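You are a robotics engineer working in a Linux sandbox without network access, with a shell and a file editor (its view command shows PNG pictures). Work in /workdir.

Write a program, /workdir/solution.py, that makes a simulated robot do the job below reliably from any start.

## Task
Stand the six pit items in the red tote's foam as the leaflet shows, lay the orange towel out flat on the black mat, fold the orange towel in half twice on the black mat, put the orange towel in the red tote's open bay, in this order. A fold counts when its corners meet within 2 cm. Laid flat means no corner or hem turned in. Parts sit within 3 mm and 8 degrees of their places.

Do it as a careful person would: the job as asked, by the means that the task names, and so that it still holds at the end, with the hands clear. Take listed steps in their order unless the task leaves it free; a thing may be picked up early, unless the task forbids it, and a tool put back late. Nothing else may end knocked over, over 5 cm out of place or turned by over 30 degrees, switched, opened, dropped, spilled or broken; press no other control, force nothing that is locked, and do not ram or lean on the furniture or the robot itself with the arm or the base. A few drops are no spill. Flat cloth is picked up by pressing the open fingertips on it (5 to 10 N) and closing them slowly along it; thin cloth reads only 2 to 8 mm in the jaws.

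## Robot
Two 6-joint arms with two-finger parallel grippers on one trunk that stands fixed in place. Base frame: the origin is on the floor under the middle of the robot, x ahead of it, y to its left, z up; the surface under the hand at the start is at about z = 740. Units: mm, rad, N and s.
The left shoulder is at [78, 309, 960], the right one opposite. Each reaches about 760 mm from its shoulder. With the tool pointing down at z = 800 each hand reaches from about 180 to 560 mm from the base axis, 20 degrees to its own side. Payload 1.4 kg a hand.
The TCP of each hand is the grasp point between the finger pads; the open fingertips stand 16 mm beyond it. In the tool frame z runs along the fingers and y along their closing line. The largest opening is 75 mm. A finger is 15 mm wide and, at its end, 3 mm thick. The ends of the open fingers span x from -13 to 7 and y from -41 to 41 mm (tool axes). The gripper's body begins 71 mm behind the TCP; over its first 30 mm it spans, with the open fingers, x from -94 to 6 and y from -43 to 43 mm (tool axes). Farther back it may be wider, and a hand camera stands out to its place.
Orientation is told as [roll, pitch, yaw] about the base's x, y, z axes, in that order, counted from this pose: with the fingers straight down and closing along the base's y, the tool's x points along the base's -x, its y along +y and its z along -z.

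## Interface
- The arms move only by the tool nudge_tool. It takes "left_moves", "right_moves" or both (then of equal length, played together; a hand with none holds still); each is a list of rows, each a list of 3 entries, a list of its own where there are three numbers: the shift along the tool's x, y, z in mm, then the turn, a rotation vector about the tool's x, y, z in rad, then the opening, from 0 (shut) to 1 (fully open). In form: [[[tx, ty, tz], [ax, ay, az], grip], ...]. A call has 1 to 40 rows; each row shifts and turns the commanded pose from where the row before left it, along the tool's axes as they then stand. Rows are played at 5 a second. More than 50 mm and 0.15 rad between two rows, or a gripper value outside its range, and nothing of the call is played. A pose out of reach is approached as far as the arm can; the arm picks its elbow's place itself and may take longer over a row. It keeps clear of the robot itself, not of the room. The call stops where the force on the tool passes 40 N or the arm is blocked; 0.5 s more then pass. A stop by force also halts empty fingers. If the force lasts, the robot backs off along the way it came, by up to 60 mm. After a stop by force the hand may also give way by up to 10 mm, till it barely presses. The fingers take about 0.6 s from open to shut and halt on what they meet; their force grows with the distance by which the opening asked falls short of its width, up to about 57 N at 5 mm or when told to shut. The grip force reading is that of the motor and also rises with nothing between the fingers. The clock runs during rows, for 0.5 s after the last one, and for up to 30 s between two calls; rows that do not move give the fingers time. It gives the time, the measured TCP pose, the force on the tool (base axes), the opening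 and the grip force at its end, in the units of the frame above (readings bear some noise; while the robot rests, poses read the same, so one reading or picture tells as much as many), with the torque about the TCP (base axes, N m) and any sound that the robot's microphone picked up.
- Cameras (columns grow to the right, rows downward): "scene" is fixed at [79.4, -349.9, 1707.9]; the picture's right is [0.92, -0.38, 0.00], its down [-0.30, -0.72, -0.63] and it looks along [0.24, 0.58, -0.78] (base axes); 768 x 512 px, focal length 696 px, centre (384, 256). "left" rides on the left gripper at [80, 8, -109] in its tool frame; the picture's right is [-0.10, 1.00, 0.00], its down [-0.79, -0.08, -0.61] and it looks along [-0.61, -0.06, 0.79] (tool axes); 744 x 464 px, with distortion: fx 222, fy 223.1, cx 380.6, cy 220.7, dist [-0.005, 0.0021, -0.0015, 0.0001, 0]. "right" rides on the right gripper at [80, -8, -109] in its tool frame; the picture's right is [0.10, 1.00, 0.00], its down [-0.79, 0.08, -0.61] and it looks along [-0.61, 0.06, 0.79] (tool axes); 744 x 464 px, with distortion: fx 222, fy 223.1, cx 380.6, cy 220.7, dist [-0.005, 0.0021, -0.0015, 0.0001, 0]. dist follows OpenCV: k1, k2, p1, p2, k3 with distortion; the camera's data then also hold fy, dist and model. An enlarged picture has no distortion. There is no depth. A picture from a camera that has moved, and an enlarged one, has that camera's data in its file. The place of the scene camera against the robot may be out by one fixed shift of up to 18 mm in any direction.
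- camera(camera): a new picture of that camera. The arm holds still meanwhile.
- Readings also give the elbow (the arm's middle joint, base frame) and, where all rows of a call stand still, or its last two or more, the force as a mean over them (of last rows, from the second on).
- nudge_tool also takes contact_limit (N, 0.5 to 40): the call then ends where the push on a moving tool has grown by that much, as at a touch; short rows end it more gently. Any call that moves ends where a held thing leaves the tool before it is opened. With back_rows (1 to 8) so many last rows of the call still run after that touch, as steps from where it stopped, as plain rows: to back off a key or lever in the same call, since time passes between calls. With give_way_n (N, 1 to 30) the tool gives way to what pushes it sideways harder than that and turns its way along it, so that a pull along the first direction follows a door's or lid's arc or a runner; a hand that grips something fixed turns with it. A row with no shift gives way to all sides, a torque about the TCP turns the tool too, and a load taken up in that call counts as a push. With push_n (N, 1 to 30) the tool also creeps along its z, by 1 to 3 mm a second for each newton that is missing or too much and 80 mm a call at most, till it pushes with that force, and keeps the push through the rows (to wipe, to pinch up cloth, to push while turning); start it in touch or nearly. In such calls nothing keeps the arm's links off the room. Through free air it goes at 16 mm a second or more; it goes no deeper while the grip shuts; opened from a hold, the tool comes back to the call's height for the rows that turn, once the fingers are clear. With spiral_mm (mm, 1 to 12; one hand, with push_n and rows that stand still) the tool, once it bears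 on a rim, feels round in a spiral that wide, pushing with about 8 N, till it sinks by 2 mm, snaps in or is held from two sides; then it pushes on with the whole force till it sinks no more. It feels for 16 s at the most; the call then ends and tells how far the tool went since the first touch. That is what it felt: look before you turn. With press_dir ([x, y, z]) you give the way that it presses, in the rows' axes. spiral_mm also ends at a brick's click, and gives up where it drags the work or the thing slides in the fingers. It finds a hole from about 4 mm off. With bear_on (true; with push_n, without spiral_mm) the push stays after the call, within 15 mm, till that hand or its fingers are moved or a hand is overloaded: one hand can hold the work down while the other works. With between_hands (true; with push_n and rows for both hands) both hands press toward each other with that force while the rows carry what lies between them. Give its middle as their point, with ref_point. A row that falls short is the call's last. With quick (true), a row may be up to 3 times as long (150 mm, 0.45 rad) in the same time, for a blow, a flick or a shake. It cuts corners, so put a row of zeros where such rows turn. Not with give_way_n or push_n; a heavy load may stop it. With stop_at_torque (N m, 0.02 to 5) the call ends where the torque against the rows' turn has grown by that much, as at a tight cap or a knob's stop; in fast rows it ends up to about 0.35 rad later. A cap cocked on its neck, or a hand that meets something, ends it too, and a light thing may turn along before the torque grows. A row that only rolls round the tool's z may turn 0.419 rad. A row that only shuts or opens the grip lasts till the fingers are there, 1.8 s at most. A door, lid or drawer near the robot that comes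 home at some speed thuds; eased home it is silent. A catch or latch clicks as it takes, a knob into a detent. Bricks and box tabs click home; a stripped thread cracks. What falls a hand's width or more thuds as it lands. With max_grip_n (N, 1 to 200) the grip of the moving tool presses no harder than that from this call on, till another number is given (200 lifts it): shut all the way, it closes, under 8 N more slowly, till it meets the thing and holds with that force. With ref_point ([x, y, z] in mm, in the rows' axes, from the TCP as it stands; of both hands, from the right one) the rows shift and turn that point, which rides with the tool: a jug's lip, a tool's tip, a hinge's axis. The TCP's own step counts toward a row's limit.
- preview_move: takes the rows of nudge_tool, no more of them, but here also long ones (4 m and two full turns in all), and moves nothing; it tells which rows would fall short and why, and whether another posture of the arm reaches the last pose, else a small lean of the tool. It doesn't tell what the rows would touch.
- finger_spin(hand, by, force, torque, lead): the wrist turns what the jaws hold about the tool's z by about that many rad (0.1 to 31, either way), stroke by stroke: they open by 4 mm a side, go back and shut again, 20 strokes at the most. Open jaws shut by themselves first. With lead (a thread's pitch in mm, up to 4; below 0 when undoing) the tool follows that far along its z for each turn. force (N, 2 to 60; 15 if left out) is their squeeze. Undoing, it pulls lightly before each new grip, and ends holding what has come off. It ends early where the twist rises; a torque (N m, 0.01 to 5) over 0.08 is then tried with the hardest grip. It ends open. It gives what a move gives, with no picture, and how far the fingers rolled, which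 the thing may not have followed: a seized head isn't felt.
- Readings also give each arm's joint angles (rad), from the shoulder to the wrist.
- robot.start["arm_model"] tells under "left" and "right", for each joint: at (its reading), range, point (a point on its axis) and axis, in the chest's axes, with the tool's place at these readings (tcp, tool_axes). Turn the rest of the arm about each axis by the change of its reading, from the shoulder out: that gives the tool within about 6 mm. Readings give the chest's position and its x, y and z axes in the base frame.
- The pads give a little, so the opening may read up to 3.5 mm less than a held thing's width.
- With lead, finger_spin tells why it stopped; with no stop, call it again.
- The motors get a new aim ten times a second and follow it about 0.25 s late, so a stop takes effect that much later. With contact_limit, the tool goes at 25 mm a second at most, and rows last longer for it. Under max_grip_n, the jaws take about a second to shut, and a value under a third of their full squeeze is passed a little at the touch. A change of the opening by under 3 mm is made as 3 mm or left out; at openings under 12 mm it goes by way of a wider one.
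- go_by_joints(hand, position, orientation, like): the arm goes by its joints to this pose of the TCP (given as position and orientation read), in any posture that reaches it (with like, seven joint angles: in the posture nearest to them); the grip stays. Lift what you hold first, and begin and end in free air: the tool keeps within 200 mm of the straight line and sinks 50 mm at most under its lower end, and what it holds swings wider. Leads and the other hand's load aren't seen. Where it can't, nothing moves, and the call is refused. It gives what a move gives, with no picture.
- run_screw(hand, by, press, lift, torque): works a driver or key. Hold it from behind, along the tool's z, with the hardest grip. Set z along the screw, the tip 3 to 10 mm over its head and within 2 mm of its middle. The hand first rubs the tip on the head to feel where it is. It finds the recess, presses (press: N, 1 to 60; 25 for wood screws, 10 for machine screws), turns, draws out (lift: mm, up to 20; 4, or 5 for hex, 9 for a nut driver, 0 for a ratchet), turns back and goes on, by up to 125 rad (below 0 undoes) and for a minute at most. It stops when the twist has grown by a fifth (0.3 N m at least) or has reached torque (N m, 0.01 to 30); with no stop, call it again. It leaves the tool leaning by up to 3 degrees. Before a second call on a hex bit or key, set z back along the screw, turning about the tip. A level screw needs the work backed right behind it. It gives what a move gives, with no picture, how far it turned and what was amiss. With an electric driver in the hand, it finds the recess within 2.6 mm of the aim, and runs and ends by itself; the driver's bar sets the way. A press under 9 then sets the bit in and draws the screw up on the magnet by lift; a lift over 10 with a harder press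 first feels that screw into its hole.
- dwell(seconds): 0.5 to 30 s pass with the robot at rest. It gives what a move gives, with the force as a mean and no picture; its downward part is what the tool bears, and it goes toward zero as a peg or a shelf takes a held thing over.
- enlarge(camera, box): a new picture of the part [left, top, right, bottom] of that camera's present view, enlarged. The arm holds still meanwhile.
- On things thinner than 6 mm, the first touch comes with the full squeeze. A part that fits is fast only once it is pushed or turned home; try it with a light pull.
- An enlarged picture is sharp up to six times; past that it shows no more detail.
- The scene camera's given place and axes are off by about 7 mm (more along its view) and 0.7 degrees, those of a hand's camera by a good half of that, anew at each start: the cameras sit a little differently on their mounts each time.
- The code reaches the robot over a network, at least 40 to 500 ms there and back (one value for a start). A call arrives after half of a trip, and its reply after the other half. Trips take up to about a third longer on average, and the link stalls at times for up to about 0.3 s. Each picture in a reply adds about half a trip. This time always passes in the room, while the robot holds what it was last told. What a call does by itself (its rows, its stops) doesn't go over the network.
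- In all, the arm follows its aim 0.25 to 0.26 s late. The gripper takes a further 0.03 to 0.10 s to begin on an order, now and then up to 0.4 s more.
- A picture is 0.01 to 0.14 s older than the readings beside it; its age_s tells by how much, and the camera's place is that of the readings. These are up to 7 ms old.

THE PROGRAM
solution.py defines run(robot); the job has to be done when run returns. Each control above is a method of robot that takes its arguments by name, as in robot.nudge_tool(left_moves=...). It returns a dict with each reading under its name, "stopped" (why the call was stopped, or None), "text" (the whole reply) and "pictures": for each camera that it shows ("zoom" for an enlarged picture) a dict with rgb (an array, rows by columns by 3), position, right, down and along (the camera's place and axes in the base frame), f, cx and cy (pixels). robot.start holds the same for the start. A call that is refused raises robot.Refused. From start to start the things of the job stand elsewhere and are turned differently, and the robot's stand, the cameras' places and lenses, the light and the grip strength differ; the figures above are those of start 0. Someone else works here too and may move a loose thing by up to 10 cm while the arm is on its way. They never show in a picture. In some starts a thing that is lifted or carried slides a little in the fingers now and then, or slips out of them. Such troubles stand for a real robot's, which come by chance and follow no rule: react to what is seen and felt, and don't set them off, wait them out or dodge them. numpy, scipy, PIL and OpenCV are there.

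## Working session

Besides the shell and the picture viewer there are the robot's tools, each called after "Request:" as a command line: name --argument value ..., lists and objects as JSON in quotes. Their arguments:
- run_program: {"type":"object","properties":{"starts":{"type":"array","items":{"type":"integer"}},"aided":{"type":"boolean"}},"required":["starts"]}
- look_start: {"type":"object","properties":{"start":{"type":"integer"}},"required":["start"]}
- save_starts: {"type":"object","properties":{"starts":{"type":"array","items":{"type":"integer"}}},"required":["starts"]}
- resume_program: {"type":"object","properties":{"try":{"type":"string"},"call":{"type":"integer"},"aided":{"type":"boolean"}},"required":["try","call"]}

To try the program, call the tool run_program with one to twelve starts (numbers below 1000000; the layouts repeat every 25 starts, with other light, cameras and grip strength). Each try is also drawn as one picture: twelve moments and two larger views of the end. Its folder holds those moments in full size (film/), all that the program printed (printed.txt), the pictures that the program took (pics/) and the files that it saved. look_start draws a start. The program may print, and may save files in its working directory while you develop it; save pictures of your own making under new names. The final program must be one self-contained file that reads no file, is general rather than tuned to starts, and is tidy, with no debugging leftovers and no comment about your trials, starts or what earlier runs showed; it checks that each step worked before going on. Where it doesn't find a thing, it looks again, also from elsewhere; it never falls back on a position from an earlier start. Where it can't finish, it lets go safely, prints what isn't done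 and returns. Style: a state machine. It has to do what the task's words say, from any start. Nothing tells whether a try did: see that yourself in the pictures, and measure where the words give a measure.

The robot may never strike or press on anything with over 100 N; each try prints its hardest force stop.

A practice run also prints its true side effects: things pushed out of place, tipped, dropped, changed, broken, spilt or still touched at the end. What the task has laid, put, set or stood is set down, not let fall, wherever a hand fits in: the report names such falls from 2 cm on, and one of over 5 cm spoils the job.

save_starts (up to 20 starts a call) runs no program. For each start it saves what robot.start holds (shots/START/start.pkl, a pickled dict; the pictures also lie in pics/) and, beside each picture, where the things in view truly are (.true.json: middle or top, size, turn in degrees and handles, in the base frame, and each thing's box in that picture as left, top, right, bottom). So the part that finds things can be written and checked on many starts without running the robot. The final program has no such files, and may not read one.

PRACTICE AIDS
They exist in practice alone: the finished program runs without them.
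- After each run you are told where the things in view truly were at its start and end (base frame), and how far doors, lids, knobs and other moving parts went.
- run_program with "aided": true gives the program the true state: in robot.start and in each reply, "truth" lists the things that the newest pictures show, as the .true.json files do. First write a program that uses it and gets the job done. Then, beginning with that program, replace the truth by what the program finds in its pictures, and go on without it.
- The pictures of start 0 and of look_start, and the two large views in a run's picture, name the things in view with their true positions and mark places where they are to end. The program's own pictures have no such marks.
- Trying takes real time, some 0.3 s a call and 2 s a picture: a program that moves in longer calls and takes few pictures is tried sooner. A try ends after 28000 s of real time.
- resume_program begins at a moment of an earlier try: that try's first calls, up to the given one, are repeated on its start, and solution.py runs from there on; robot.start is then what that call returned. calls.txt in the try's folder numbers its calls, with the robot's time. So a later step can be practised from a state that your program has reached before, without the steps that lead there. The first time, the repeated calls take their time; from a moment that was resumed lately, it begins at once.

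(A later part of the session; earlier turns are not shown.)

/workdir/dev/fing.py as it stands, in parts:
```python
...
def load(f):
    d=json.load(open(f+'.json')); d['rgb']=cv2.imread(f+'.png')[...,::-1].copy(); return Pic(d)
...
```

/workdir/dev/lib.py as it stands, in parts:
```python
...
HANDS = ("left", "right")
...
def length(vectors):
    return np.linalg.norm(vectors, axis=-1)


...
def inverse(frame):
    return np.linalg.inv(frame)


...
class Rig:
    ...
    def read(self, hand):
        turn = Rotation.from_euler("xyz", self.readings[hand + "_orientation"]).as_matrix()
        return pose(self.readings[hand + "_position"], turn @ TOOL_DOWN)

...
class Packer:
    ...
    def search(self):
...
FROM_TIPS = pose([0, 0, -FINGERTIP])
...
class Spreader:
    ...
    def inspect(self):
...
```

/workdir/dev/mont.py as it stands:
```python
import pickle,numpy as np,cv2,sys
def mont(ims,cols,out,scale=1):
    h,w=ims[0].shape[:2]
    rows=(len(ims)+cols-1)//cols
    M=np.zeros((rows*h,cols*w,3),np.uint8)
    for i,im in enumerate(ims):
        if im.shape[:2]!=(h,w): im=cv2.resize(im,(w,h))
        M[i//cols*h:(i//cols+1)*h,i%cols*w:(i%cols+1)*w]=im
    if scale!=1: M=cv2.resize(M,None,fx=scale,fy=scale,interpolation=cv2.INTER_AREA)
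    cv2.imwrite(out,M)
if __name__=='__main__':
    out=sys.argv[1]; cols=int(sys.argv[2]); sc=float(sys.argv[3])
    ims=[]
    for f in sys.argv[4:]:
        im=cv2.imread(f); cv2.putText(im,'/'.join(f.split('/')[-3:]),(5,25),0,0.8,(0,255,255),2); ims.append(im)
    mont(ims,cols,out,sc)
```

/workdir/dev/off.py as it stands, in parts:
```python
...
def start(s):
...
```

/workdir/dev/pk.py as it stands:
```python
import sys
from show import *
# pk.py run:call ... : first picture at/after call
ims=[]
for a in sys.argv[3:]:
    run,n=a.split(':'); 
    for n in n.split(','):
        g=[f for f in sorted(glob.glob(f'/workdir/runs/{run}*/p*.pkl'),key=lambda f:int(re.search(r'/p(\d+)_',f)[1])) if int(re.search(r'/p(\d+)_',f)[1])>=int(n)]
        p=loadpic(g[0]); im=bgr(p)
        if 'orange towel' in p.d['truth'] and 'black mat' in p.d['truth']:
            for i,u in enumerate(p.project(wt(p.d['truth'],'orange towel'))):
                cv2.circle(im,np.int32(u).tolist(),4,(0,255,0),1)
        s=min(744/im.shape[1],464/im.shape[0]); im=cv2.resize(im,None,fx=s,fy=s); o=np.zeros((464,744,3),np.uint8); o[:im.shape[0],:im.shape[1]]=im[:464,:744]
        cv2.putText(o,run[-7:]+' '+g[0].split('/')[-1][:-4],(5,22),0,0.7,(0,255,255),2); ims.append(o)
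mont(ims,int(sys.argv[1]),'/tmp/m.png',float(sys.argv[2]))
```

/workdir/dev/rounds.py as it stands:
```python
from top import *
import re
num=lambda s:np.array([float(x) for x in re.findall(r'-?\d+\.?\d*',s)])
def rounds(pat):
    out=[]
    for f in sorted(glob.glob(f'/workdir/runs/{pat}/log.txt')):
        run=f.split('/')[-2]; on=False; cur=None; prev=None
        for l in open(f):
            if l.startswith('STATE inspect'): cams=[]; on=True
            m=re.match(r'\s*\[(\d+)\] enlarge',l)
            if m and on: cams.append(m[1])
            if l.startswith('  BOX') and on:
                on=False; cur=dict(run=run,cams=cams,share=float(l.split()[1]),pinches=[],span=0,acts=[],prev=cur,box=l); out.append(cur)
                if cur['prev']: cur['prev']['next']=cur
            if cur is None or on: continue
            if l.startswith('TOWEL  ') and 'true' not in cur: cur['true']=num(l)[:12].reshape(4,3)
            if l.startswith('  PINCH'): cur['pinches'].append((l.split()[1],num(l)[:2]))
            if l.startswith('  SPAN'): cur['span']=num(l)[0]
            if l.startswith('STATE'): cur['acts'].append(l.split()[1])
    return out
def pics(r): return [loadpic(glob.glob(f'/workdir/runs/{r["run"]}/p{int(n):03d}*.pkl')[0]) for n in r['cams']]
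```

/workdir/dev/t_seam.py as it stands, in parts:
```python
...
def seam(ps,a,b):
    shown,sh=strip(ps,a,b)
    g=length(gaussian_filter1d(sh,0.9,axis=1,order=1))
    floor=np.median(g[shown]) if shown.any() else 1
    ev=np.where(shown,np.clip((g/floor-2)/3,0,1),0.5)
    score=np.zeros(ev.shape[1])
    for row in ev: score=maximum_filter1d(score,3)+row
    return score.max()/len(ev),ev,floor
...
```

View /tmp/m.png

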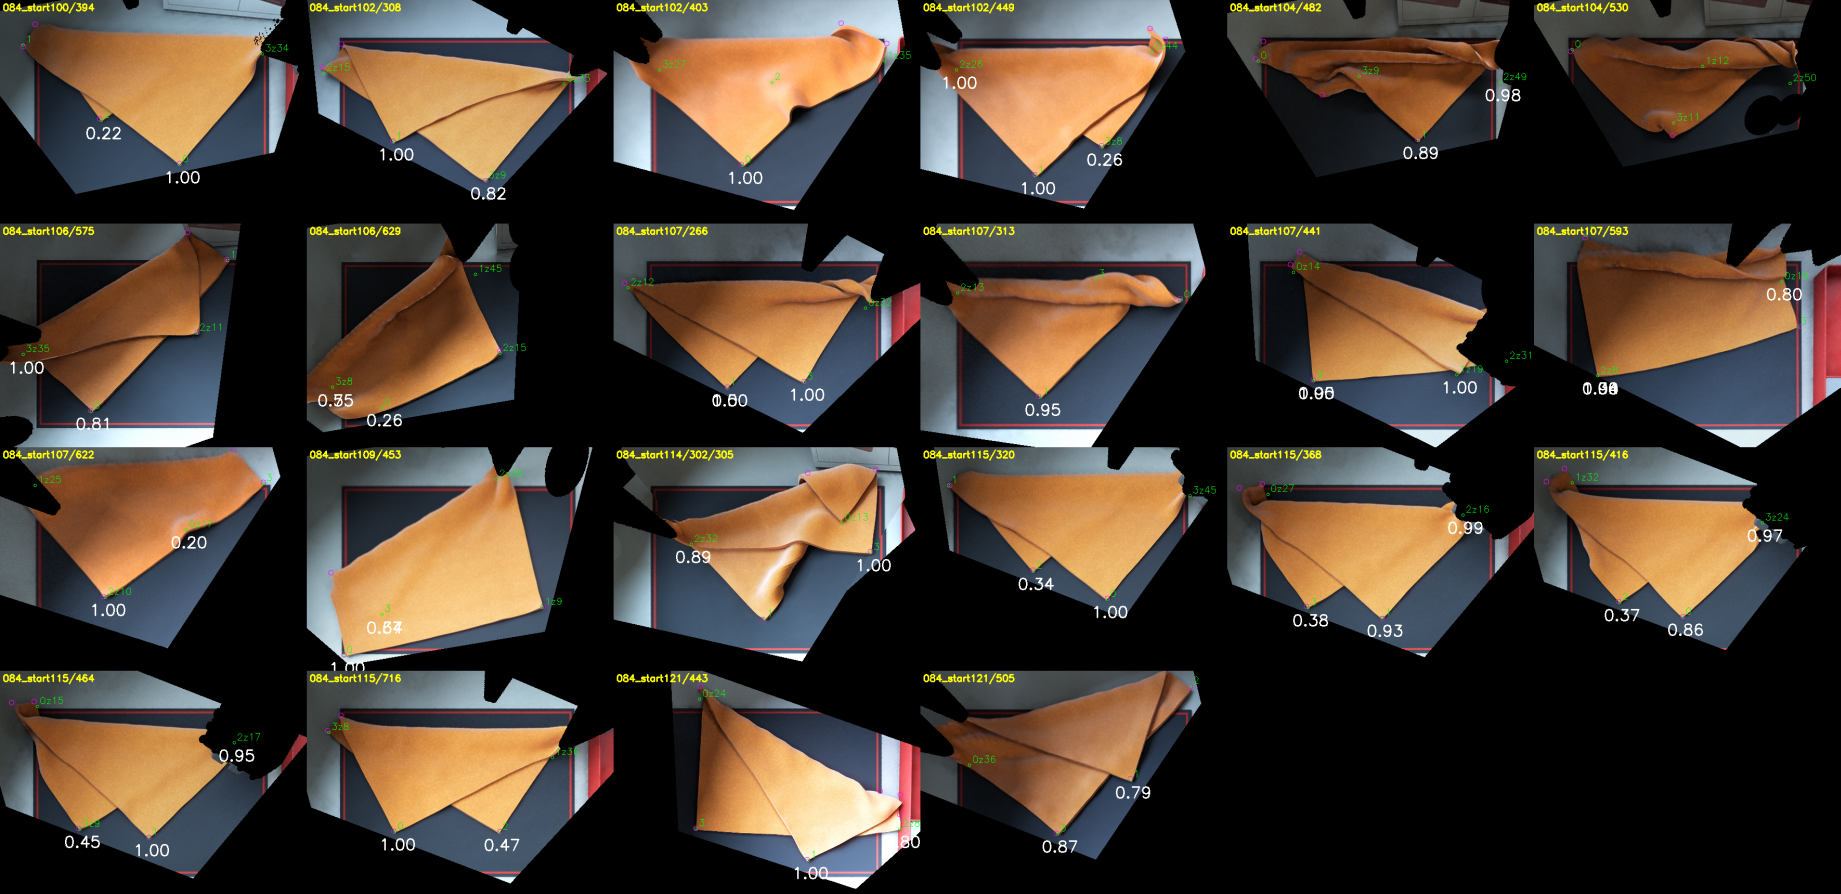

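```bash
cd /workdir/dev; cat > t_stat.py <<'E'
from t_seam import *
rows=[]
for r in rounds('084*'):
    if 'next' not in r or 'recover' in r['acts'] or 'take_hem' in r['acts']: continue
    T=r['true']; ps=pics(r); d=ps[-1].d
    P=dict(r['pinches']); kept=''
    if 'trail' in r['acts']: continue
    for h in HANDS:
        if h not in P: P[h]=(d['tools'][h]@inverse(FROM_TIPS))[:2,3]; kept=h[0]
    ids=[int(length(T[:,:2]-P[h]).argmin()) if length(T[:,:2]-P[h]).min()<50 else -1 for h in HANDS]
    kind='fake' if -1 in ids else {(0,1):'long',(2,3):'long',(1,2):'short',(0,3):'short'}.get(tuple(sorted(ids)),'diag')
    cs=[num(c) for c in re.findall(r'\((.*?)\)',r['box'])]
    db=[min([(length(c[:2]-P[h]),c[2]) for c in cs if length(c[:2]-P[h])<55],default=(0,-1))[1] if kept!=h[0] else -9 for h in HANDS]
    a,b=[T[i,:2] if i>=0 else P[h] for i,h in zip(ids,HANDS)]
    n=r['next']; free=len([c for c in re.findall(r'\(([^()]*?)T\)',n['box']) if num(c)[2]<1.2])
    rows.append((kind,int(r['span']),kept or '-','%.2f'%seam(ps,a,b)[0],'d%d'%length(a-b),db,r['acts'][-1][:4],r['share'],'->',n['share'],free,'DONE' if 'take_hem' in n['acts'] else '',r['run'][9:]+'/'+r['cams'][0],'after',r['prev'] and (int(r['prev']['span']) or 'trail')))
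for r in sorted(rows): print(*[[float(y) for y in x] if isinstance(x,list) else x for x in r])
E
python3 t_stat.py | sed 's/, /,/g'
```

```text
diag 259 - 1.00 d279 [3.3,0.0] draw 0.39 -> 0.53 1  109/800 after trail
diag 317 - 0.75 d347 [0.0,0.0] draw 0.42 -> 0.27 0  100/215 after trail
diag 342 - 1.00 d391 [3.4,0.0] lay_ 0.49 -> 0.54 3  109/621 after trail
diag 390 - 1.00 d367 [0.3,0.0] draw 0.51 -> 0.81 1  100/337 after trail
diag 400 l 0.27 d364 [-9.0,0.0] draw 0.87 -> 0.53 2  115/437 after 220
diag 406 - 0.99 d341 [1.6,0.0] draw 0.33 -> 0.78 2  109/415 after trail
diag 413 l 0.25 d374 [-9.0,0.0] draw 0.86 -> 0.54 2  115/388 after 222
diag 416 l 0.24 d381 [-9.0,0.0] draw 0.93 -> 0.56 2  115/340 after 227
diag 439 r 0.22 d371 [0.0,-9.0] draw 0.85 -> 0.63 1  102/378 after 219
diag 450 - 0.61 d323 [0.3,0.0] draw 0.52 -> 0.53 2  107/232 after trail
diag 450 - 1.00 d365 [0.2,2.3] draw 0.43 -> 0.63 3  121/470 after trail
diag 450 r 0.26 d367 [0.0,-9.0] draw 0.6 -> 0.49 1  107/288 after 202
diag 453 r 0.49 d353 [0.0,-9.0] draw 0.68 -> 0.43 0  104/502 after 202
diag 454 - 0.58 d444 [0.4,1.5] draw 0.72 -> 0.62 2  107/593 after 400
diag 454 - 1.00 d317 [0.1,0.0] draw 0.53 -> 0.43 1  104/448 after 349
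diag 459 r 0.26 d398 [0.0,-9.0] draw 0.87 -> 0.61 2  102/424 after 224
diag 464 - 0.62 d352 [0.0,0.0] draw 0.54 -> 0.57 2  102/278 after trail
diag 466 - 0.99 d190 [0.0,0.0] draw 0.33 -> 0.55 2  115/676 after trail
diag 476 - 0.77 d225 [0.0,0.2] draw 0.42 -> 0.58 3  115/284 after trail
diag 476 r 0.21 d459 [0.0,-9.0] draw 0.81 -> 0.61 2  100/373 after 390
fake 195 - 1.00 d183 [-1.0,3.1] draw 0.65 -> 0.46 1  107/358 after 283
fake 202 - 1.00 d217 [-1.0,0.0] draw 0.53 -> 0.81 0  121/289 after 255
fake 219 - 1.00 d228 [0.2,0.0] draw 0.82 -> 0.85 2  102/344 after trail
fake 240 - 1.00 d285 [0.0,4.7] draw 0.6 -> 0.48 1  121/353 after 286
fake 248 - 1.00 d267 [3.2,0.0] draw 0.69 -> 0.66 1  104/285 after 344
fake 255 - 1.00 d222 [2.5,1.6] draw 0.42 -> 0.53 2  121/258 after trail
fake 270 - 1.00 d286 [1.9,0.0] draw 0.82 -> 0.73 2  115/563 after 294
fake 286 r 0.57 d255 [0.1,-9.0] draw 0.81 -> 0.6 1  121/326 after 202
fake 295 r 1.00 d288 [0.0,-9.0] draw 0.69 -> 0.83 1  114/325 after 205
fake 347 - 0.86 d283 [0.0,1.0] draw 0.34 -> 0.53 1  104/200 after trail
fake 349 - 1.00 d311 [2.9,1.7] draw 0.42 -> 0.53 3  104/413 after trail
fake 367 r 0.65 d356 [0.0,-9.0] draw 0.54 -> 0.41 2  107/441 after 402
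fake 373 - 1.00 d330 [4.1,1.0] draw 0.49 -> 0.57 1  106/511 after trail
fake 385 - 1.00 d193 [0.4,0.0] draw 0.43 -> 0.64 1  114/241 after trail
fake 398 r 0.46 d377 [0.0,-9.0] draw 0.64 -> 0.51 2  114/276 after 385
fake 400 - 0.73 d167 [1.5,0.2] draw 0.43 -> 0.72 1  107/553 after trail
fake 402 - 0.98 d395 [3.1,0.7] draw 0.51 -> 0.54 1  107/412 after trail
fake 403 - 1.00 d275 [4.6,0.0] draw 0.45 -> 0.58 0  106/594 after trail
fake 404 - 0.45 d364 [0.7,5.3] draw 0.57 -> 0.54 2  106/544 after 373
fake 423 - 0.67 d400 [1.6,1.7] draw 0.5 -> 0.57 2  121/410 after trail
long 196 - 0.67 d229 [0.4,0.0] draw 0.39 -> 0.36 2  120/319 after trail
long 261 - 0.67 d261 [0.2,3.4] draw 0.55 -> 0.6 0  104/570 after trail
long 283 r 1.00 d326 [0.0,-9.0] draw 0.85 -> 0.65 1  107/333 after 230
long 294 l 0.96 d297 [-9.0,0.5] draw 0.81 -> 0.82 1  115/536 after 211
long 297 l 1.00 d312 [-9.0,0.0] draw 0.87 -> 0.88 1  102/470 after 233
long 304 r 1.00 d306 [0.0,-9.0] draw 0.86 -> 0.77 2  109/752 after 216
long 304 r 1.00 d340 [0.0,-9.0] draw 0.89 -> 0.8 2  121/525 after 232
long 309 r 0.96 d236 [1.2,-9.0] draw 0.43 -> 0.55 1  104/530 after 453
long 314 - 1.00 d224 [0.2,0.2] draw 0.41 -> 0.36 1  107/464 after 367
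long 315 - 1.00 d386 [0.0,0.9] lay_ 0.73 -> 0.95 3 DONE 115/615 after trail
long 317 - 1.00 d392 [0.8,0.0] lay_ 0.8 -> 0.96 3 DONE 121/552 after 304
long 319 - 0.78 d326 [0.0,3.3] draw 0.37 -> 0.93 3  106/324 after trail
long 321 - 1.00 d383 [4.4,0.2] draw 0.5 -> 0.8 2  106/640 after trail
long 321 - 1.00 d397 [0.3,0.0] lay_ 0.82 -> 0.95 2 DONE 106/422 after 328
long 322 - 1.00 d395 [1.4,0.0] lay_ 0.83 -> 0.96 4 DONE 114/352 after 295
long 324 - 1.00 d396 [0.0,0.2] lay_ 0.93 -> 0.89 1  106/359 after 319
long 325 - 1.00 d374 [0.9,0.0] lay_ 0.62 -> 0.97 4 DONE 107/622 after 454
long 328 - 0.53 d364 [0.0,0.1] draw 0.41 -> 0.82 2  112/249 after trail
long 328 - 1.00 d369 [0.1,0.6] lay_ 0.54 -> 0.58 3  109/654 after 342
long 328 - 1.00 d383 [1.6,0.3] draw 0.89 -> 0.82 2  106/392 after 324
long 328 - 1.00 d393 [0.0,0.0] lay_ 0.78 -> 0.95 2 DONE 100/438 after 345
long 331 - 0.98 d364 [3.4,0.0] draw 0.88 -> 0.75 2  102/496 after 297
long 331 - 0.98 d389 [0.0,0.0] lay_ 0.52 -> 0.96 2 DONE 106/764 after trail
long 332 - 0.82 d395 [0.8,0.0] lay_ 0.8 -> 0.96 3 DONE 106/674 after 321
long 333 - 1.00 d377 [0.2,0.0] lay_ 0.58 -> 0.59 2  109/686 after 328
long 333 - 1.00 d392 [0.0,0.0] lay_ 0.82 -> 0.95 4 DONE 112/279 after 328
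long 335 - 1.00 d393 [0.0,0.0] lay_ 0.75 -> 0.96 4 DONE 102/531 after 331
long 337 r 1.00 d345 [0.0,-9.0] draw 0.84 -> 0.78 1  109/473 after 229
long 340 - 0.99 d331 [0.0,10.7] draw 0.78 -> 0.96 2  109/500 after 337
long 344 - 0.99 d387 [1.7,1.5] draw 0.34 -> 0.69 1  104/251 after trail
long 345 - 1.00 d393 [0.0,1.3] lay_ 0.96 -> 0.98 2 DONE 109/535 after 340
long 345 r 0.95 d335 [0.0,-9.0] draw 0.87 -> 0.78 2  100/413 after 216
short 136 - 1.00 d92 [0.0,0.0] draw 0.43 -> 0.27 0  100/266 after trail
short 198 - 0.96 d279 [0.0,0.0] lay_ 0.84 -> 0.89 2  113/399 after 206
short 199 - 1.00 d271 [0.0,0.0] lay_ 0.89 -> 0.89 2  113/434 after 198
short 202 r 1.00 d184 [0.0,-9.0] draw 0.53 -> 0.6 1  107/266 after 450
short 202 r 1.00 d193 [0.0,-9.0] draw 0.43 -> 0.68 1  104/482 after 454
short 204 - 1.00 d170 [0.0,0.0] draw 0.41 -> 0.8 3  113/327 after trail
short 205 l 1.00 d200 [-9.0,0.0] draw 0.51 -> 0.69 0  114/302 after 398
short 206 - 1.00 d268 [0.0,0.0] draw 0.8 -> 0.84 2  113/363 after 204
short 211 - 1.00 d273 [0.0,0.6] draw 0.83 -> 0.81 1  115/499 after trail
short 215 r 0.95 d244 [0.0,-9.0] draw 0.53 -> 0.85 2  115/464 after 400
short 216 - 1.00 d270 [0.5,0.0] draw 0.59 -> 0.86 1  109/719 after 333
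short 216 r 1.00 d265 [0.0,-9.0] draw 0.61 -> 0.87 2  100/394 after 476
short 220 r 1.00 d237 [0.0,-9.0] draw 0.54 -> 0.87 2  115/416 after 413
short 222 r 1.00 d251 [0.0,-9.0] draw 0.56 -> 0.86 2  115/368 after 416
short 224 l 1.00 d242 [-9.0,0.0] draw 0.63 -> 0.87 2  102/403 after 439
short 227 r 1.00 d254 [0.0,-9.0] draw 0.58 -> 0.93 2  115/320 after 476
short 229 r 1.00 d261 [0.0,-9.0] draw 0.78 -> 0.84 1  109/453 after 406
short 230 l 1.00 d255 [-9.0,0.0] draw 0.49 -> 0.85 2  107/313 after 450
short 232 l 1.00 d214 [-9.0,0.0] draw 0.63 -> 0.89 0  121/505 after 450
short 233 l 1.00 d253 [-9.0,0.0] draw 0.61 -> 0.87 2  102/449 after 459
short 233 r 1.00 d238 [0.5,-9.0] draw 0.57 -> 0.85 1  102/308 after 464
short 243 - 0.98 d276 [-1.0,0.5] draw 0.89 -> 0.96 2 DONE 113/471 after 199
```

```bash
cd /workdir; grep -n -B3 -A1 "left the tool" runs/084_start12[01]/log.txt runs/084_start11[0-9]/log.txt runs/084_start10*/log.txt | grep nudge | grep "left the" | cut -c1-260 | head; echo; grep -n -m1 -B14 -A12 "arm was blocked" runs/084_start120/log.txt | grep -v "fix " | cut -c1-260; grep -n -B8 "does not hold" runs/084_start115/log.txt | cut -c1-220 | head -12;  grep -n -B7 "not in sight" runs/084_start115/log.txt runs/084_start102/log.txt | grep -v "fix "| cut -c1-200 | head -20; sed -n '/^def twisted/,/^def /p;/^def twist_between/,/^def /p;/^def to_rotvec/,/^def /p' src/10_arm.py
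```

```text
runs/084_start120/log.txt:190:  [101] nudge_tool rx3 p[448.2, -309.8, 783.6] F[0.0, -1.0, 2.2] w19.6 g48.1 max_grip_n=35 t=135.5 real=1.6 stopped in row 3 (right hand): the held thing left the tool; the commanded pose is now the measured one ['stopped in row 3
runs/084_start120/log.txt:409:  [213] nudge_tool rx3 p[300.1, -308.2, 781.5] F[2.1, -0.9, 1.1] w30.7 g48.2 max_grip_n=35 t=287.1 real=2.1 stopped in row 3 (right hand): the held thing left the tool; the commanded pose is now the measured one ['stopped in row 3
runs/084_start120/log.txt:597:  [282] nudge_tool rx22 p[487.2, -362.6, 1021.5] F[-0.4, -0.1, -0.8] w0.0 g0.1 quick=False t=397.9 real=13.9 stopped in row 9 (right hand): the held thing left the tool; the commanded pose is now the measured one ['stopped in row 
runs/084_start121/log.txt:157:  [83] nudge_tool lx3 p[413.3, 214.7, 786.2] F[-1.2, 0.1, 2.3] w19.6 g51.0 max_grip_n=35 t=143.8 real=3.4 stopped in row 3 (left hand): the held thing left the tool; the commanded pose is now the measured one ['stopped in row 3 (l
runs/084_start121/log.txt:897:  [458] nudge_tool lx27 p[420.7, 302.2, 762.1] F[2.6, 0.1, 1.0] w10.0 g0.1 max_grip_n=200 t=834.7 real=19.7 stopped in row 17 (left hand): the held thing left the tool; the commanded pose is now the measured one ['stopped in row 1
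runs/084_start121/log.txt:900:  [460] nudge_tool lx13 p[436.8, 296.8, 995.3] F[0.3, 0.7, -0.1] w4.1 g53.8 rx13 p[408.2, 133.2, 985.5] F[-0.7, 0.1, 0.6] w0.0 g11.4 quick=False t=841.7 real=6.8 stopped in row 7 (right hand): the held thing left the tool; the com
runs/084_start113/log.txt:485:  [240] nudge_tool rx3 p[467.3, -197.0, 781.8] F[0.6, -0.6, -0.2] w30.6 g48.5 max_grip_n=35 t=329.7 real=1.9 stopped in row 3 (right hand): the held thing left the tool; the commanded pose is now the measured one ['stopped in row 
runs/084_start114/log.txt:228:  [107] nudge_tool lx3 p[534.1, 41.3, 796.1] F[-1.1, 0.3, 0.7] w24.4 g55.8 max_grip_n=35 t=149.3 real=1.8 stopped in row 3 (left hand): the held thing left the tool; the commanded pose is now the measured one ['stopped in row 3 (l
runs/084_start114/log.txt:372:  [189] nudge_tool lx3 p[422.8, 162.8, 787.5] F[-0.6, -0.5, 1.5] w30.5 g55.8 max_grip_n=35 t=264.7 real=1.2 stopped in row 3 (left hand): the held thing left the tool; the commanded pose is now the measured one ['stopped in row 3 
runs/084_start114/log.txt:635:  [287] nudge_tool lx27 p[389.2, 321.1, 764.4] F[-0.2, 0.4, 2.0] w12.6 g0.2 max_grip_n=200 t=426.0 real=17.8 stopped in row 16 (left hand): the held thing left the tool; the commanded pose is now the measured one ['stopped in row 

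742-  [352] nudge_tool rx6 p[704.0, -87.1, 857.7] F[7.1, 2.5, 1.3] w51.4 g0.0 quick=False t=546.2 real=2.8  
743-  [353] camera camera=right t=None real=2.5  
745-  corner [ 56. 317.] true-seen [-40, -36, 11]
746-  [354] nudge_tool rx2 p[714.1, -89.1, 800.7] F[1.2, 0.9, -1.8] w51.4 g0.0  t=547.7 real=1.4  ['right hand out of reach, approached as far as the arm can: row 2 (row 2: the arm is stretched; short by 6.0 mm and 0.017 rad)']
747-  [355] camera camera=right t=None real=2.1  
749-  [356] nudge_tool rx4 p[719.7, -91.2, 789.9] F[1.1, 1.0, 0.0] w51.4 g0.0  t=549.4 real=1.7  
750-  [357] nudge_tool rx3 p[718.2, -93.1, 781.4] F[-2.4, -0.6, 1.3] w51.4 g0.0  t=550.6 real=1.3  
751-  [358] nudge_tool rx2 p[717.3, -93.9, 776.3] F[1.9, 1.2, 0.4] w51.4 g0.1  t=551.6 real=2.1  
752-  [359] nudge_tool rx27 p[716.2, -94.7, 766.6] F[-2.2, -0.9, -0.1] w3.3 g51.1 max_grip_n=200 t=557.4 real=17.1  ['right hand out of reach, approached as far as the arm can: row 26 (row 26: the arm is stretched; short by 12.0 mm and 0.0 rad)']
753-  PINCH right [ 48. 288.] closing 150.0 lean 48.0 width 3.3 tips [ 48. 285.  10.] true [-15, -21, 29]
754-  [360] nudge_tool rx18 p[477.9, -49.8, 1213.3] F[1.7, 1.3, 1.4] w3.3 g51.0 quick=False t=563.4 real=14.1  
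755-  [361] dwell seconds=1.0 t=565.0 real=3.2  
756:  [362] nudge_tool rx5 p[554.7, -213.1, 1090.2] F[-2.2, -0.9, -2.0] w3.3 g51.4 quick=True t=567.2 real=5.8 stopped in row 5 (right hand): the arm was blocked; the commanded pose is now the measured one ['stops so far: 1', 'stopped in row 5 (right hand): th
757-Setback: the right arm fell short (stopped in row 5 (right hand): the arm was blocked; the commanded pose is now the measured one).
758-STATE recover   call 362 real 1393
759-  PINCH right [15. 84.] closing 141.0 lean 36.0 width 3.3 tips [ 15.  84. 334.] true [-18, -16, 348] [-13, -66, 146] [-67, 25, 3]
760-  [363] nudge_tool rx15 p[554.8, -213.1, 1090.1] F[-2.6, -0.6, -2.7] w3.3 g51.0 quick=False t=568.1 real=2.3  ['right hand out of reach, approached as far as the arm can: row 1 (row 1: joint 3, 4 at its end (1 is at the shoulder); short by 33.0 mm and 0.07
761-  [364] nudge_tool rx40 p[554.8, -213.1, 1090.1] F[-2.6, -0.8, -3.2] w3.3 g51.4 contact_limit=9 t=568.9 real=2.2  ['right hand out of reach, approached as far as the arm can: row 1 (row 1: joint 3, 4 at its end (1 is at the shoulder); short by 5.0 mm and 0
762-Setback: nudge_tool was refused: row 1 steps farther than a row can; nothing moved.
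763-STATE recover   call 364 real 1398
764-  PINCH right [15. 84.] closing 142.0 lean 36.0 width 3.3 tips [ 15.  84. 334.] true [-18, -16, 348] [-12, -67, 146] [-67, 25, 3]
765-  [365] nudge_tool rx15 p[554.8, -213.1, 1090.1] F[-2.6, -0.3, -2.2] w3.3 g50.7 quick=False t=569.9 real=2.3  ['right hand out of reach, approached as far as the arm can: row 1 (row 1: joint 3, 4 at its end (1 is at the shoulder); short by 33.0 mm and 0.07
766-  [366] nudge_tool rx40 p[554.8, -213.1, 1090.0] F[-1.3, 0.0, -2.7] w3.3 g50.8 contact_limit=9 t=570.7 real=2.3  ['right hand out of reach, approached as far as the arm can: row 1 (row 1: joint 3, 4 at its end (1 is at the shoulder); short by 5.0 mm and 0.
767-Setback: nudge_tool was refused: row 1 steps farther than a row can; nothing moved.
768-STATE recover   call 366 real 1403
1368-  [662] camera camera=left t=None real=1.2  
1369-     fix left 95 1.00 d [-0.2 -0.1 -0. ] [ 0.1 -0.1 -0.2] sd [0.3 0.4 0.6] tote [ -11.55 -386.94   -0.  ]
1370-  [663] nudge_tool lx3 p[260.5, 372.9, 782.9] F[0.8, 0.6, 0.9] w52.2 g0.1  t=1197.8 real=1.5  
1371-  [664] nudge_tool lx2 p[255.7, 372.7, 779.8] F[-0.2, -0.1, 1.0] w52.2 g0.0  t=1198.9 real=1.2  
1372-  [665] nudge_tool lx27 p[249.6, 364.4, 791.2] F[1.2, -1.9, -2.6] w6.7 g45.5 max_grip_n=200 t=1211.5 real=16.4  
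1373-  PINCH left [-131.  163.] closing 88.0 lean -6.0 width 6.7 tips [-138.  154.   34.] true [-16, -8, 47]
1374-STATE lay_under   call 665 real 2645
1375-  [666] nudge_tool lx10 p[287.3, 376.6, 1033.2] F[2.1, -1.0, 0.0] w6.5 g44.5 rx10 p[285.0, 45.4, 1013.7] F[-0.9, -0.6, -1.7] w0.0 g39.6 quick=False t=1214.4 real=4.8  
1376:Setback: the right hand does not hold the towel.
runs/084_start115/log.txt-1039-  corner [-121.   60.] true-seen [0, -1, 3]
runs/084_start115/log.txt-1040-  corner [ 203. -242.] true-seen [-44, -5, 7]
runs/084_start115/log.txt-1041-  UNSEEN corner [227.  39.] true-seen [-51, -68, 25]
runs/084_start115/log.txt-1042-STATE take_pair   call 490 real 2035
runs/084_start115/log.txt-1043-  [491] nudge_tool rx12 p[279.4, 242.1, 865.8] F[0.2, -0.3, 1.4] w51.9 g0.1 quick=False t=855.8 real=9.2  
runs/084_start115/log.txt-1044-  [492] camera camera=right t=None real=1.5  
runs/084_start115/log.txt:1046:Setback: the towel is not in sight.
--
runs/084_start102/log.txt-735-  corner [-152.   51.] true-seen [0, 0, 6]
runs/084_start102/log.txt-736-  UNSEEN corner [ 239. -228.] true-seen [-104, 6, 17]
runs/084_start102/log.txt-737-  UNSEEN corner [239.  53.] true-seen [-82, -55, 50]
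runs/084_start102/log.txt-738-STATE take_pair   call 334 real 1052
runs/084_start102/log.txt-739-  [335] nudge_tool rx12 p[314.7, 165.9, 851.1] F[0.1, -0.1, 0.9] w51.8 g0.1 quick=False t=505.0 real=10.1  
runs/084_start102/log.txt-740-  [336] camera camera=right t=None real=2.0  
runs/084_start102/log.txt:742:Setback: the towel is not in sight.
def to_rotvec(matrix):
    return Rotation.from_matrix(matrix).as_rotvec()


def wrap(angle):
def twisted(frame, twist):
    """The frame turned about its own origin by twist[:3] and shifted by twist[3:6]."""
    return pose(frame[:3, 3] + twist[3:6], from_rotvec(twist[:3]) @ frame[:3, :3])


def twist_between(a, b):
def twist_between(a, b):
    return np.r_[to_rotvec(b[:3, :3] @ a[:3, :3].T), b[:3, 3] - a[:3, 3]]


def tool_turn(azimuth, lean, roll=0.0):
```

```bash
cd /workdir; sed -n '754p;756p;760p' runs/084_start120/log.txt | cut -c1-900; grep -E "^ *(359|36[0-3])\b" runs/084_start120/calls.txt | cut -c1-700; sed -n '/^def link_frames/,/^def arm_balls/p' src/10_arm.py; sed -n '/^def shoulder_gap/,/^def /p' src/10_arm.py; tail -3 runs/084_start120/printed.txt | cut -c1-300; cd dev; python3 pk.py 2 0.7 084_start115:492 084_start102:336
```

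```text
  [360] nudge_tool rx18 p[477.9, -49.8, 1213.3] F[1.7, 1.3, 1.4] w3.3 g51.0 quick=False t=563.4 real=14.1  
  [362] nudge_tool rx5 p[554.7, -213.1, 1090.2] F[-2.2, -0.9, -2.0] w3.3 g51.4 quick=True t=567.2 real=5.8 stopped in row 5 (right hand): the arm was blocked; the commanded pose is now the measured one ['stops so far: 1', 'stopped in row 5 (right hand): the arm was blocked; the commanded pose is now the measured one']
  [363] nudge_tool rx15 p[554.8, -213.1, 1090.1] F[-2.6, -0.6, -2.7] w3.3 g51.0 quick=False t=568.1 real=2.3  ['right hand out of reach, approached as far as the arm can: row 1 (row 1: joint 3, 4 at its end (1 is at the shoulder); short by 33.0 mm and 0.07 rad)', 'stops so far: 1']
359 557.4 s nudge_tool
360 563.4 s nudge_tool
361 565.0 s dwell
362 567.2 s nudge_tool
363 568.1 s nudge_tool
def link_frames(hand, q):
    """Base-frame poses of the six links and the tool; q may hold many postures."""
    s = SIDE[hand]
    q = np.moveaxis(q, -1, 0)
    steps = [pose(arm_root(hand), turn_about(2, -s * q[0])),
             pose([20, 0, 0], turn_about(1, q[1])),
             pose([0, 0, UPPER_ARM], turn_about(1, q[2])),
             pose(FOREARM, turn_about(1, q[3])),
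             pose([0, 0, WRIST_LINK], turn_about(0, s * (np.pi / 2 - q[4]))),
             pose([0, 0, 0], turn_about(2, -s * q[5])),
             pose(WRIST_TO_TCP)]
    return list(itertools.accumulate(steps, np.matmul))


def solve_joints(hand, tool):
    """Joint angles for base-frame tool poses, and how far they stay from the joints' ends."""
    s = SIDE[hand]
    wrist = tool[..., :3, 3] - tool[..., :3, :3] @ WRIST_TO_TCP - arm_root(hand)
    azimuth = heading(wrist)
    turn = turn_about(2, -azimuth) @ tool[..., :3, :3]
    pitch = np.arctan2(turn[..., 0, 2], turn[..., 2, 2])
    out = length(wrist[..., :2]) - 20 - WRIST_LINK * np.sin(pitch)
    up = wrist[..., 2] - WRIST_LINK * np.cos(pitch)
    fore = length(FOREARM)
    cosine = (out ** 2 + up ** 2 - UPPER_ARM ** 2 - fore ** 2) / (2 * UPPER_ARM * fore)
    bend = np.arccos(np.clip(cosine, -1, 1))
    shoulder = np.arctan2(out, up) - np.arctan2(fore * np.sin(bend), UPPER_ARM + fore * np.cos(bend))
    elbow = bend + ELBOW_STRAIGHT
    q = np.stack([-s * azimuth, shoulder, elbow, wrap(pitch - shoulder - elbow),
                  np.pi / 2 + s * np.arcsin(np.clip(turn[..., 1, 2], -1, 1)),
                  -s * np.arctan2(turn[..., 1, 0], turn[..., 1, 1])], -1)
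    margin = np.minimum(q - JOINT_LOW, JOINT_HIGH - q).min(-1) - np.maximum(cosine - 1, 0)
    return q, np.minimum(margin, shoulder_gap(hand, tool) / 100)


def pressing_aims(hand, tool, forces):
    """Base-frame aims at which the soft joints press the fingertips straight down where they are."""
    q = solve_joints(hand, tool)[0]
    heights = carry(link_frames(hand, q + 1e-3 * np.eye(7, 6))[6], FINGERTIP * UP[None])[:, 0, 2]
    return link_frames(hand, q - np.outer(forces, heights[:6] - heights[6]) / JOINT_STIFFNESS)[6]


def shoulder_gap(hand, tool):
    """The room between the hand's camera and its own shoulder, for base-frame tool poses."""
    return length((carry(tool, np.array([[88.0, 0, -120]]))[..., 0, :] - arm_root(hand))[..., :2]) - 62


def camera_mount(hand):
    s = SIDE[hand]
    return pose([80.1, 7.8 * s, -109.4], turn_about(2, np.pi / 2 + 0.0974 * s) @ turn_about(0, -0.6589))


# Sections of a finger: tool z, x of its front, x of its back, thickness.
FINGER_SECTIONS = [(16, 3.5, -6.3, 1.5), (11, 6.5, -11, 2), (0, 6.5, -21, 4), (-15, 6.5, -35, 6.6),
                   (-30, 6.5, -49, 13), (-46, 6.5, -62, 20), (-66, 6.5, -72, 24)]
BODY_CORNERS = np.array([*itertools.product(np.linspace(6, -94, 6), np.linspace(-45, 45, 5), [-68]),
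                         *itertools.product((6, -44, -94), (-45, 0, 45), [-101])])
HAND_BALLS = np.array([(-44, 0, -125, 36), (-44, 0, -170, 40), (88, 0, -120, 20), (50, 0, -140, 12),
                       (15, 0, -140, 12)], float)


def finger_points(opening, side):
    return np.array([(x, side * (opening / 2 + y), z) for z, front, back, thick in FINGER_SECTIONS
                     for x in (front, (front + back) / 2, back) for y in (0, thick)])


def hand_balls(opening):
    """Points and radii, in the tool frame, that stand for the gripper and its camera."""
    points = np.vstack([finger_points(opening, 1), finger_points(opening, -1), BODY_CORNERS])
    return np.vstack([points, HAND_BALLS[:, :3]]), np.r_[np.clip(-points[:, 2] / 14, 0, 5), HAND_BALLS[:, 3] + 5]


def arm_balls(hand, q):
def shoulder_gap(hand, tool):
    """The room between the hand's camera and its own shoulder, for base-frame tool poses."""
    return length((carry(tool, np.array([[88.0, 0, -120]]))[..., 0, :] - arm_root(hand))[..., :2]) - 62


def camera_mount(hand):
Setback: nudge_tool was refused: row 1 steps farther than a row can; nothing moved.
Not done: lay the towel flat; fold the towel; fold the towel again; put the towel in the bay.
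real 1494 s
```

View /tmp/m.png

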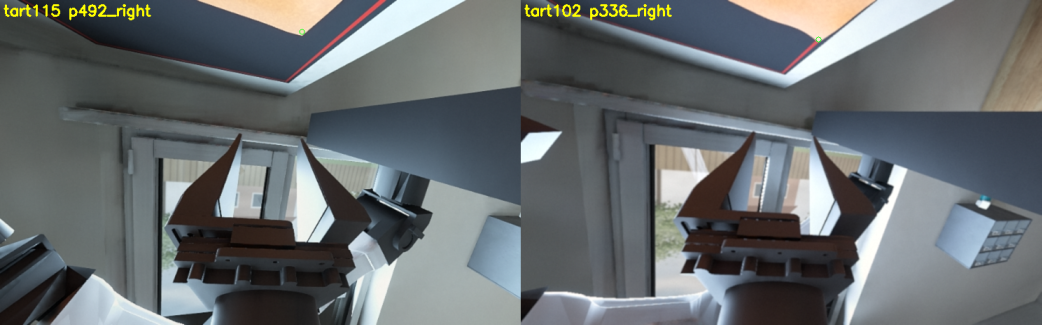

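```bash
cd /workdir; ls runs/084_start120/film | tr '\n' ' '; ls runs/084_start120 | grep -v pkl | tr '\n' ' '; cd dev; python3 mont.py /tmp/m.png 2 0.8 $(ls ../runs/084_start120/film/* | tail -2); grep -h -o "joint [0-9, ]* at its end" ../runs/0[78]*/log.txt | sort | uniq -c; python3 - <<'E'
import pickle
d=pickle.load(open('/workdir/shots/20/start.pkl','rb'))
m=d['arm_model']['right']
print([j['range'] for j in m['joints']] if 'joints' in m else m.keys())
E
```

```text
00_0s.png 01_16s.png 02_52s.png 03_77s.png 04_102s.png 05_133s.png 06_192s.png 07_241s.png 08_304s.png 09_380s.png 10_516s.png 11_602s.png calls.txt film film.png log.txt pics printed.txt solution.py      37 joint 3, 4 at its end
      8 joint 4 at its end
dict_keys(['at', 'range', 'point', 'axis', 'slides', 'tcp', 'tool_axes'])
```

View /tmp/m.png

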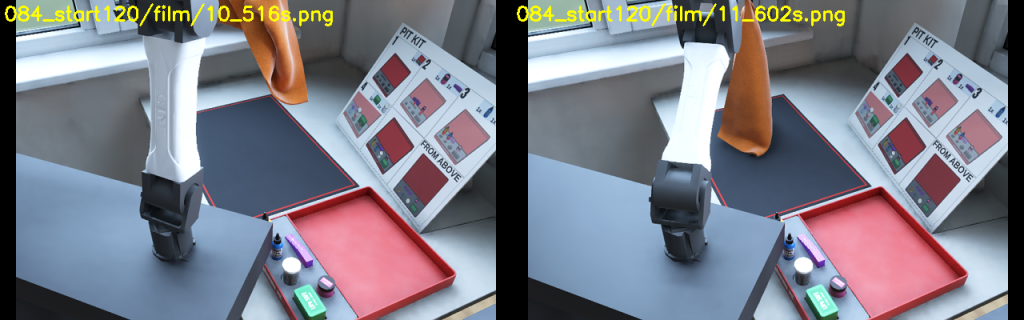

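```bash
cd /workdir/dev; cat > t_moved.py <<'E'
from off import *
import re
for run in sorted(glob.glob(f'/workdir/runs/{sys.argv[1]}*')):
    L=open(run+'/log.txt').read(); m=re.search(r'STATE inspect.*call (\d+)',L)
    if not m: continue
    n0=int(m[1]); last={}; out=[]
    for n,f in sorted((int(re.search(r'/p(\d+)_',f)[1]),f) for f in glob.glob(run+'/p*.pkl')):
        T=pickle.load(open(f,'rb'))['truth']
        for k,t in T.items():
            if k=='orange towel': continue
            c=np.array(t.get('centre',t.get('top')),float)
            if k in last and length(c-last[k])<3: continue
            if k in last and n>n0-3: out.append((n,k.split()[-1],(c-last[k]).round().astype(int).tolist()))
            last[k]=c
    print(run[-12:],n0,'gauge z',last['purple step gauge'][2],*out[:14])
E
python3 t_moved.py 084 | sed 's/, /,/g' | cut -c1-500
```

```text
084_start100 195 gauge z 768.0
084_start102 258 gauge z 768.0
084_start104 180 gauge z 768.0
084_start106 303 gauge z 768.0 (543,'bottle',[0,-4,0]) (543,'bottle',[-1,-3,0]) (543,'tin',[-4,-1,0]) (543,'gauge',[-2,-4,-1]) (543,'pot',[-4,-2,-1]) (543,'bay',[-5,-6,0]) (543,'tote',[-4,-5,0])
084_start107 209 gauge z 768.0 (463,'bottle',[-1,-3,0]) (463,'pot',[-2,-3,0]) (463,'bay',[-2,-3,0]) (463,'tote',[-2,-3,0]) (621,'tube',[-2,-3,0]) (621,'tin',[-3,-3,0]) (621,'gauge',[-2,-3,0])
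084_start109 338 gauge z 768.0
084_start112 226 gauge z 768.0
084_start113 283 gauge z 768.0
084_start114 221 gauge z 768.0
084_start115 262 gauge z 775.0
084_start120 253 gauge z 769.0 (286,'leaflet',[10,-13,0])
084_start121 235 gauge z 768.0
```

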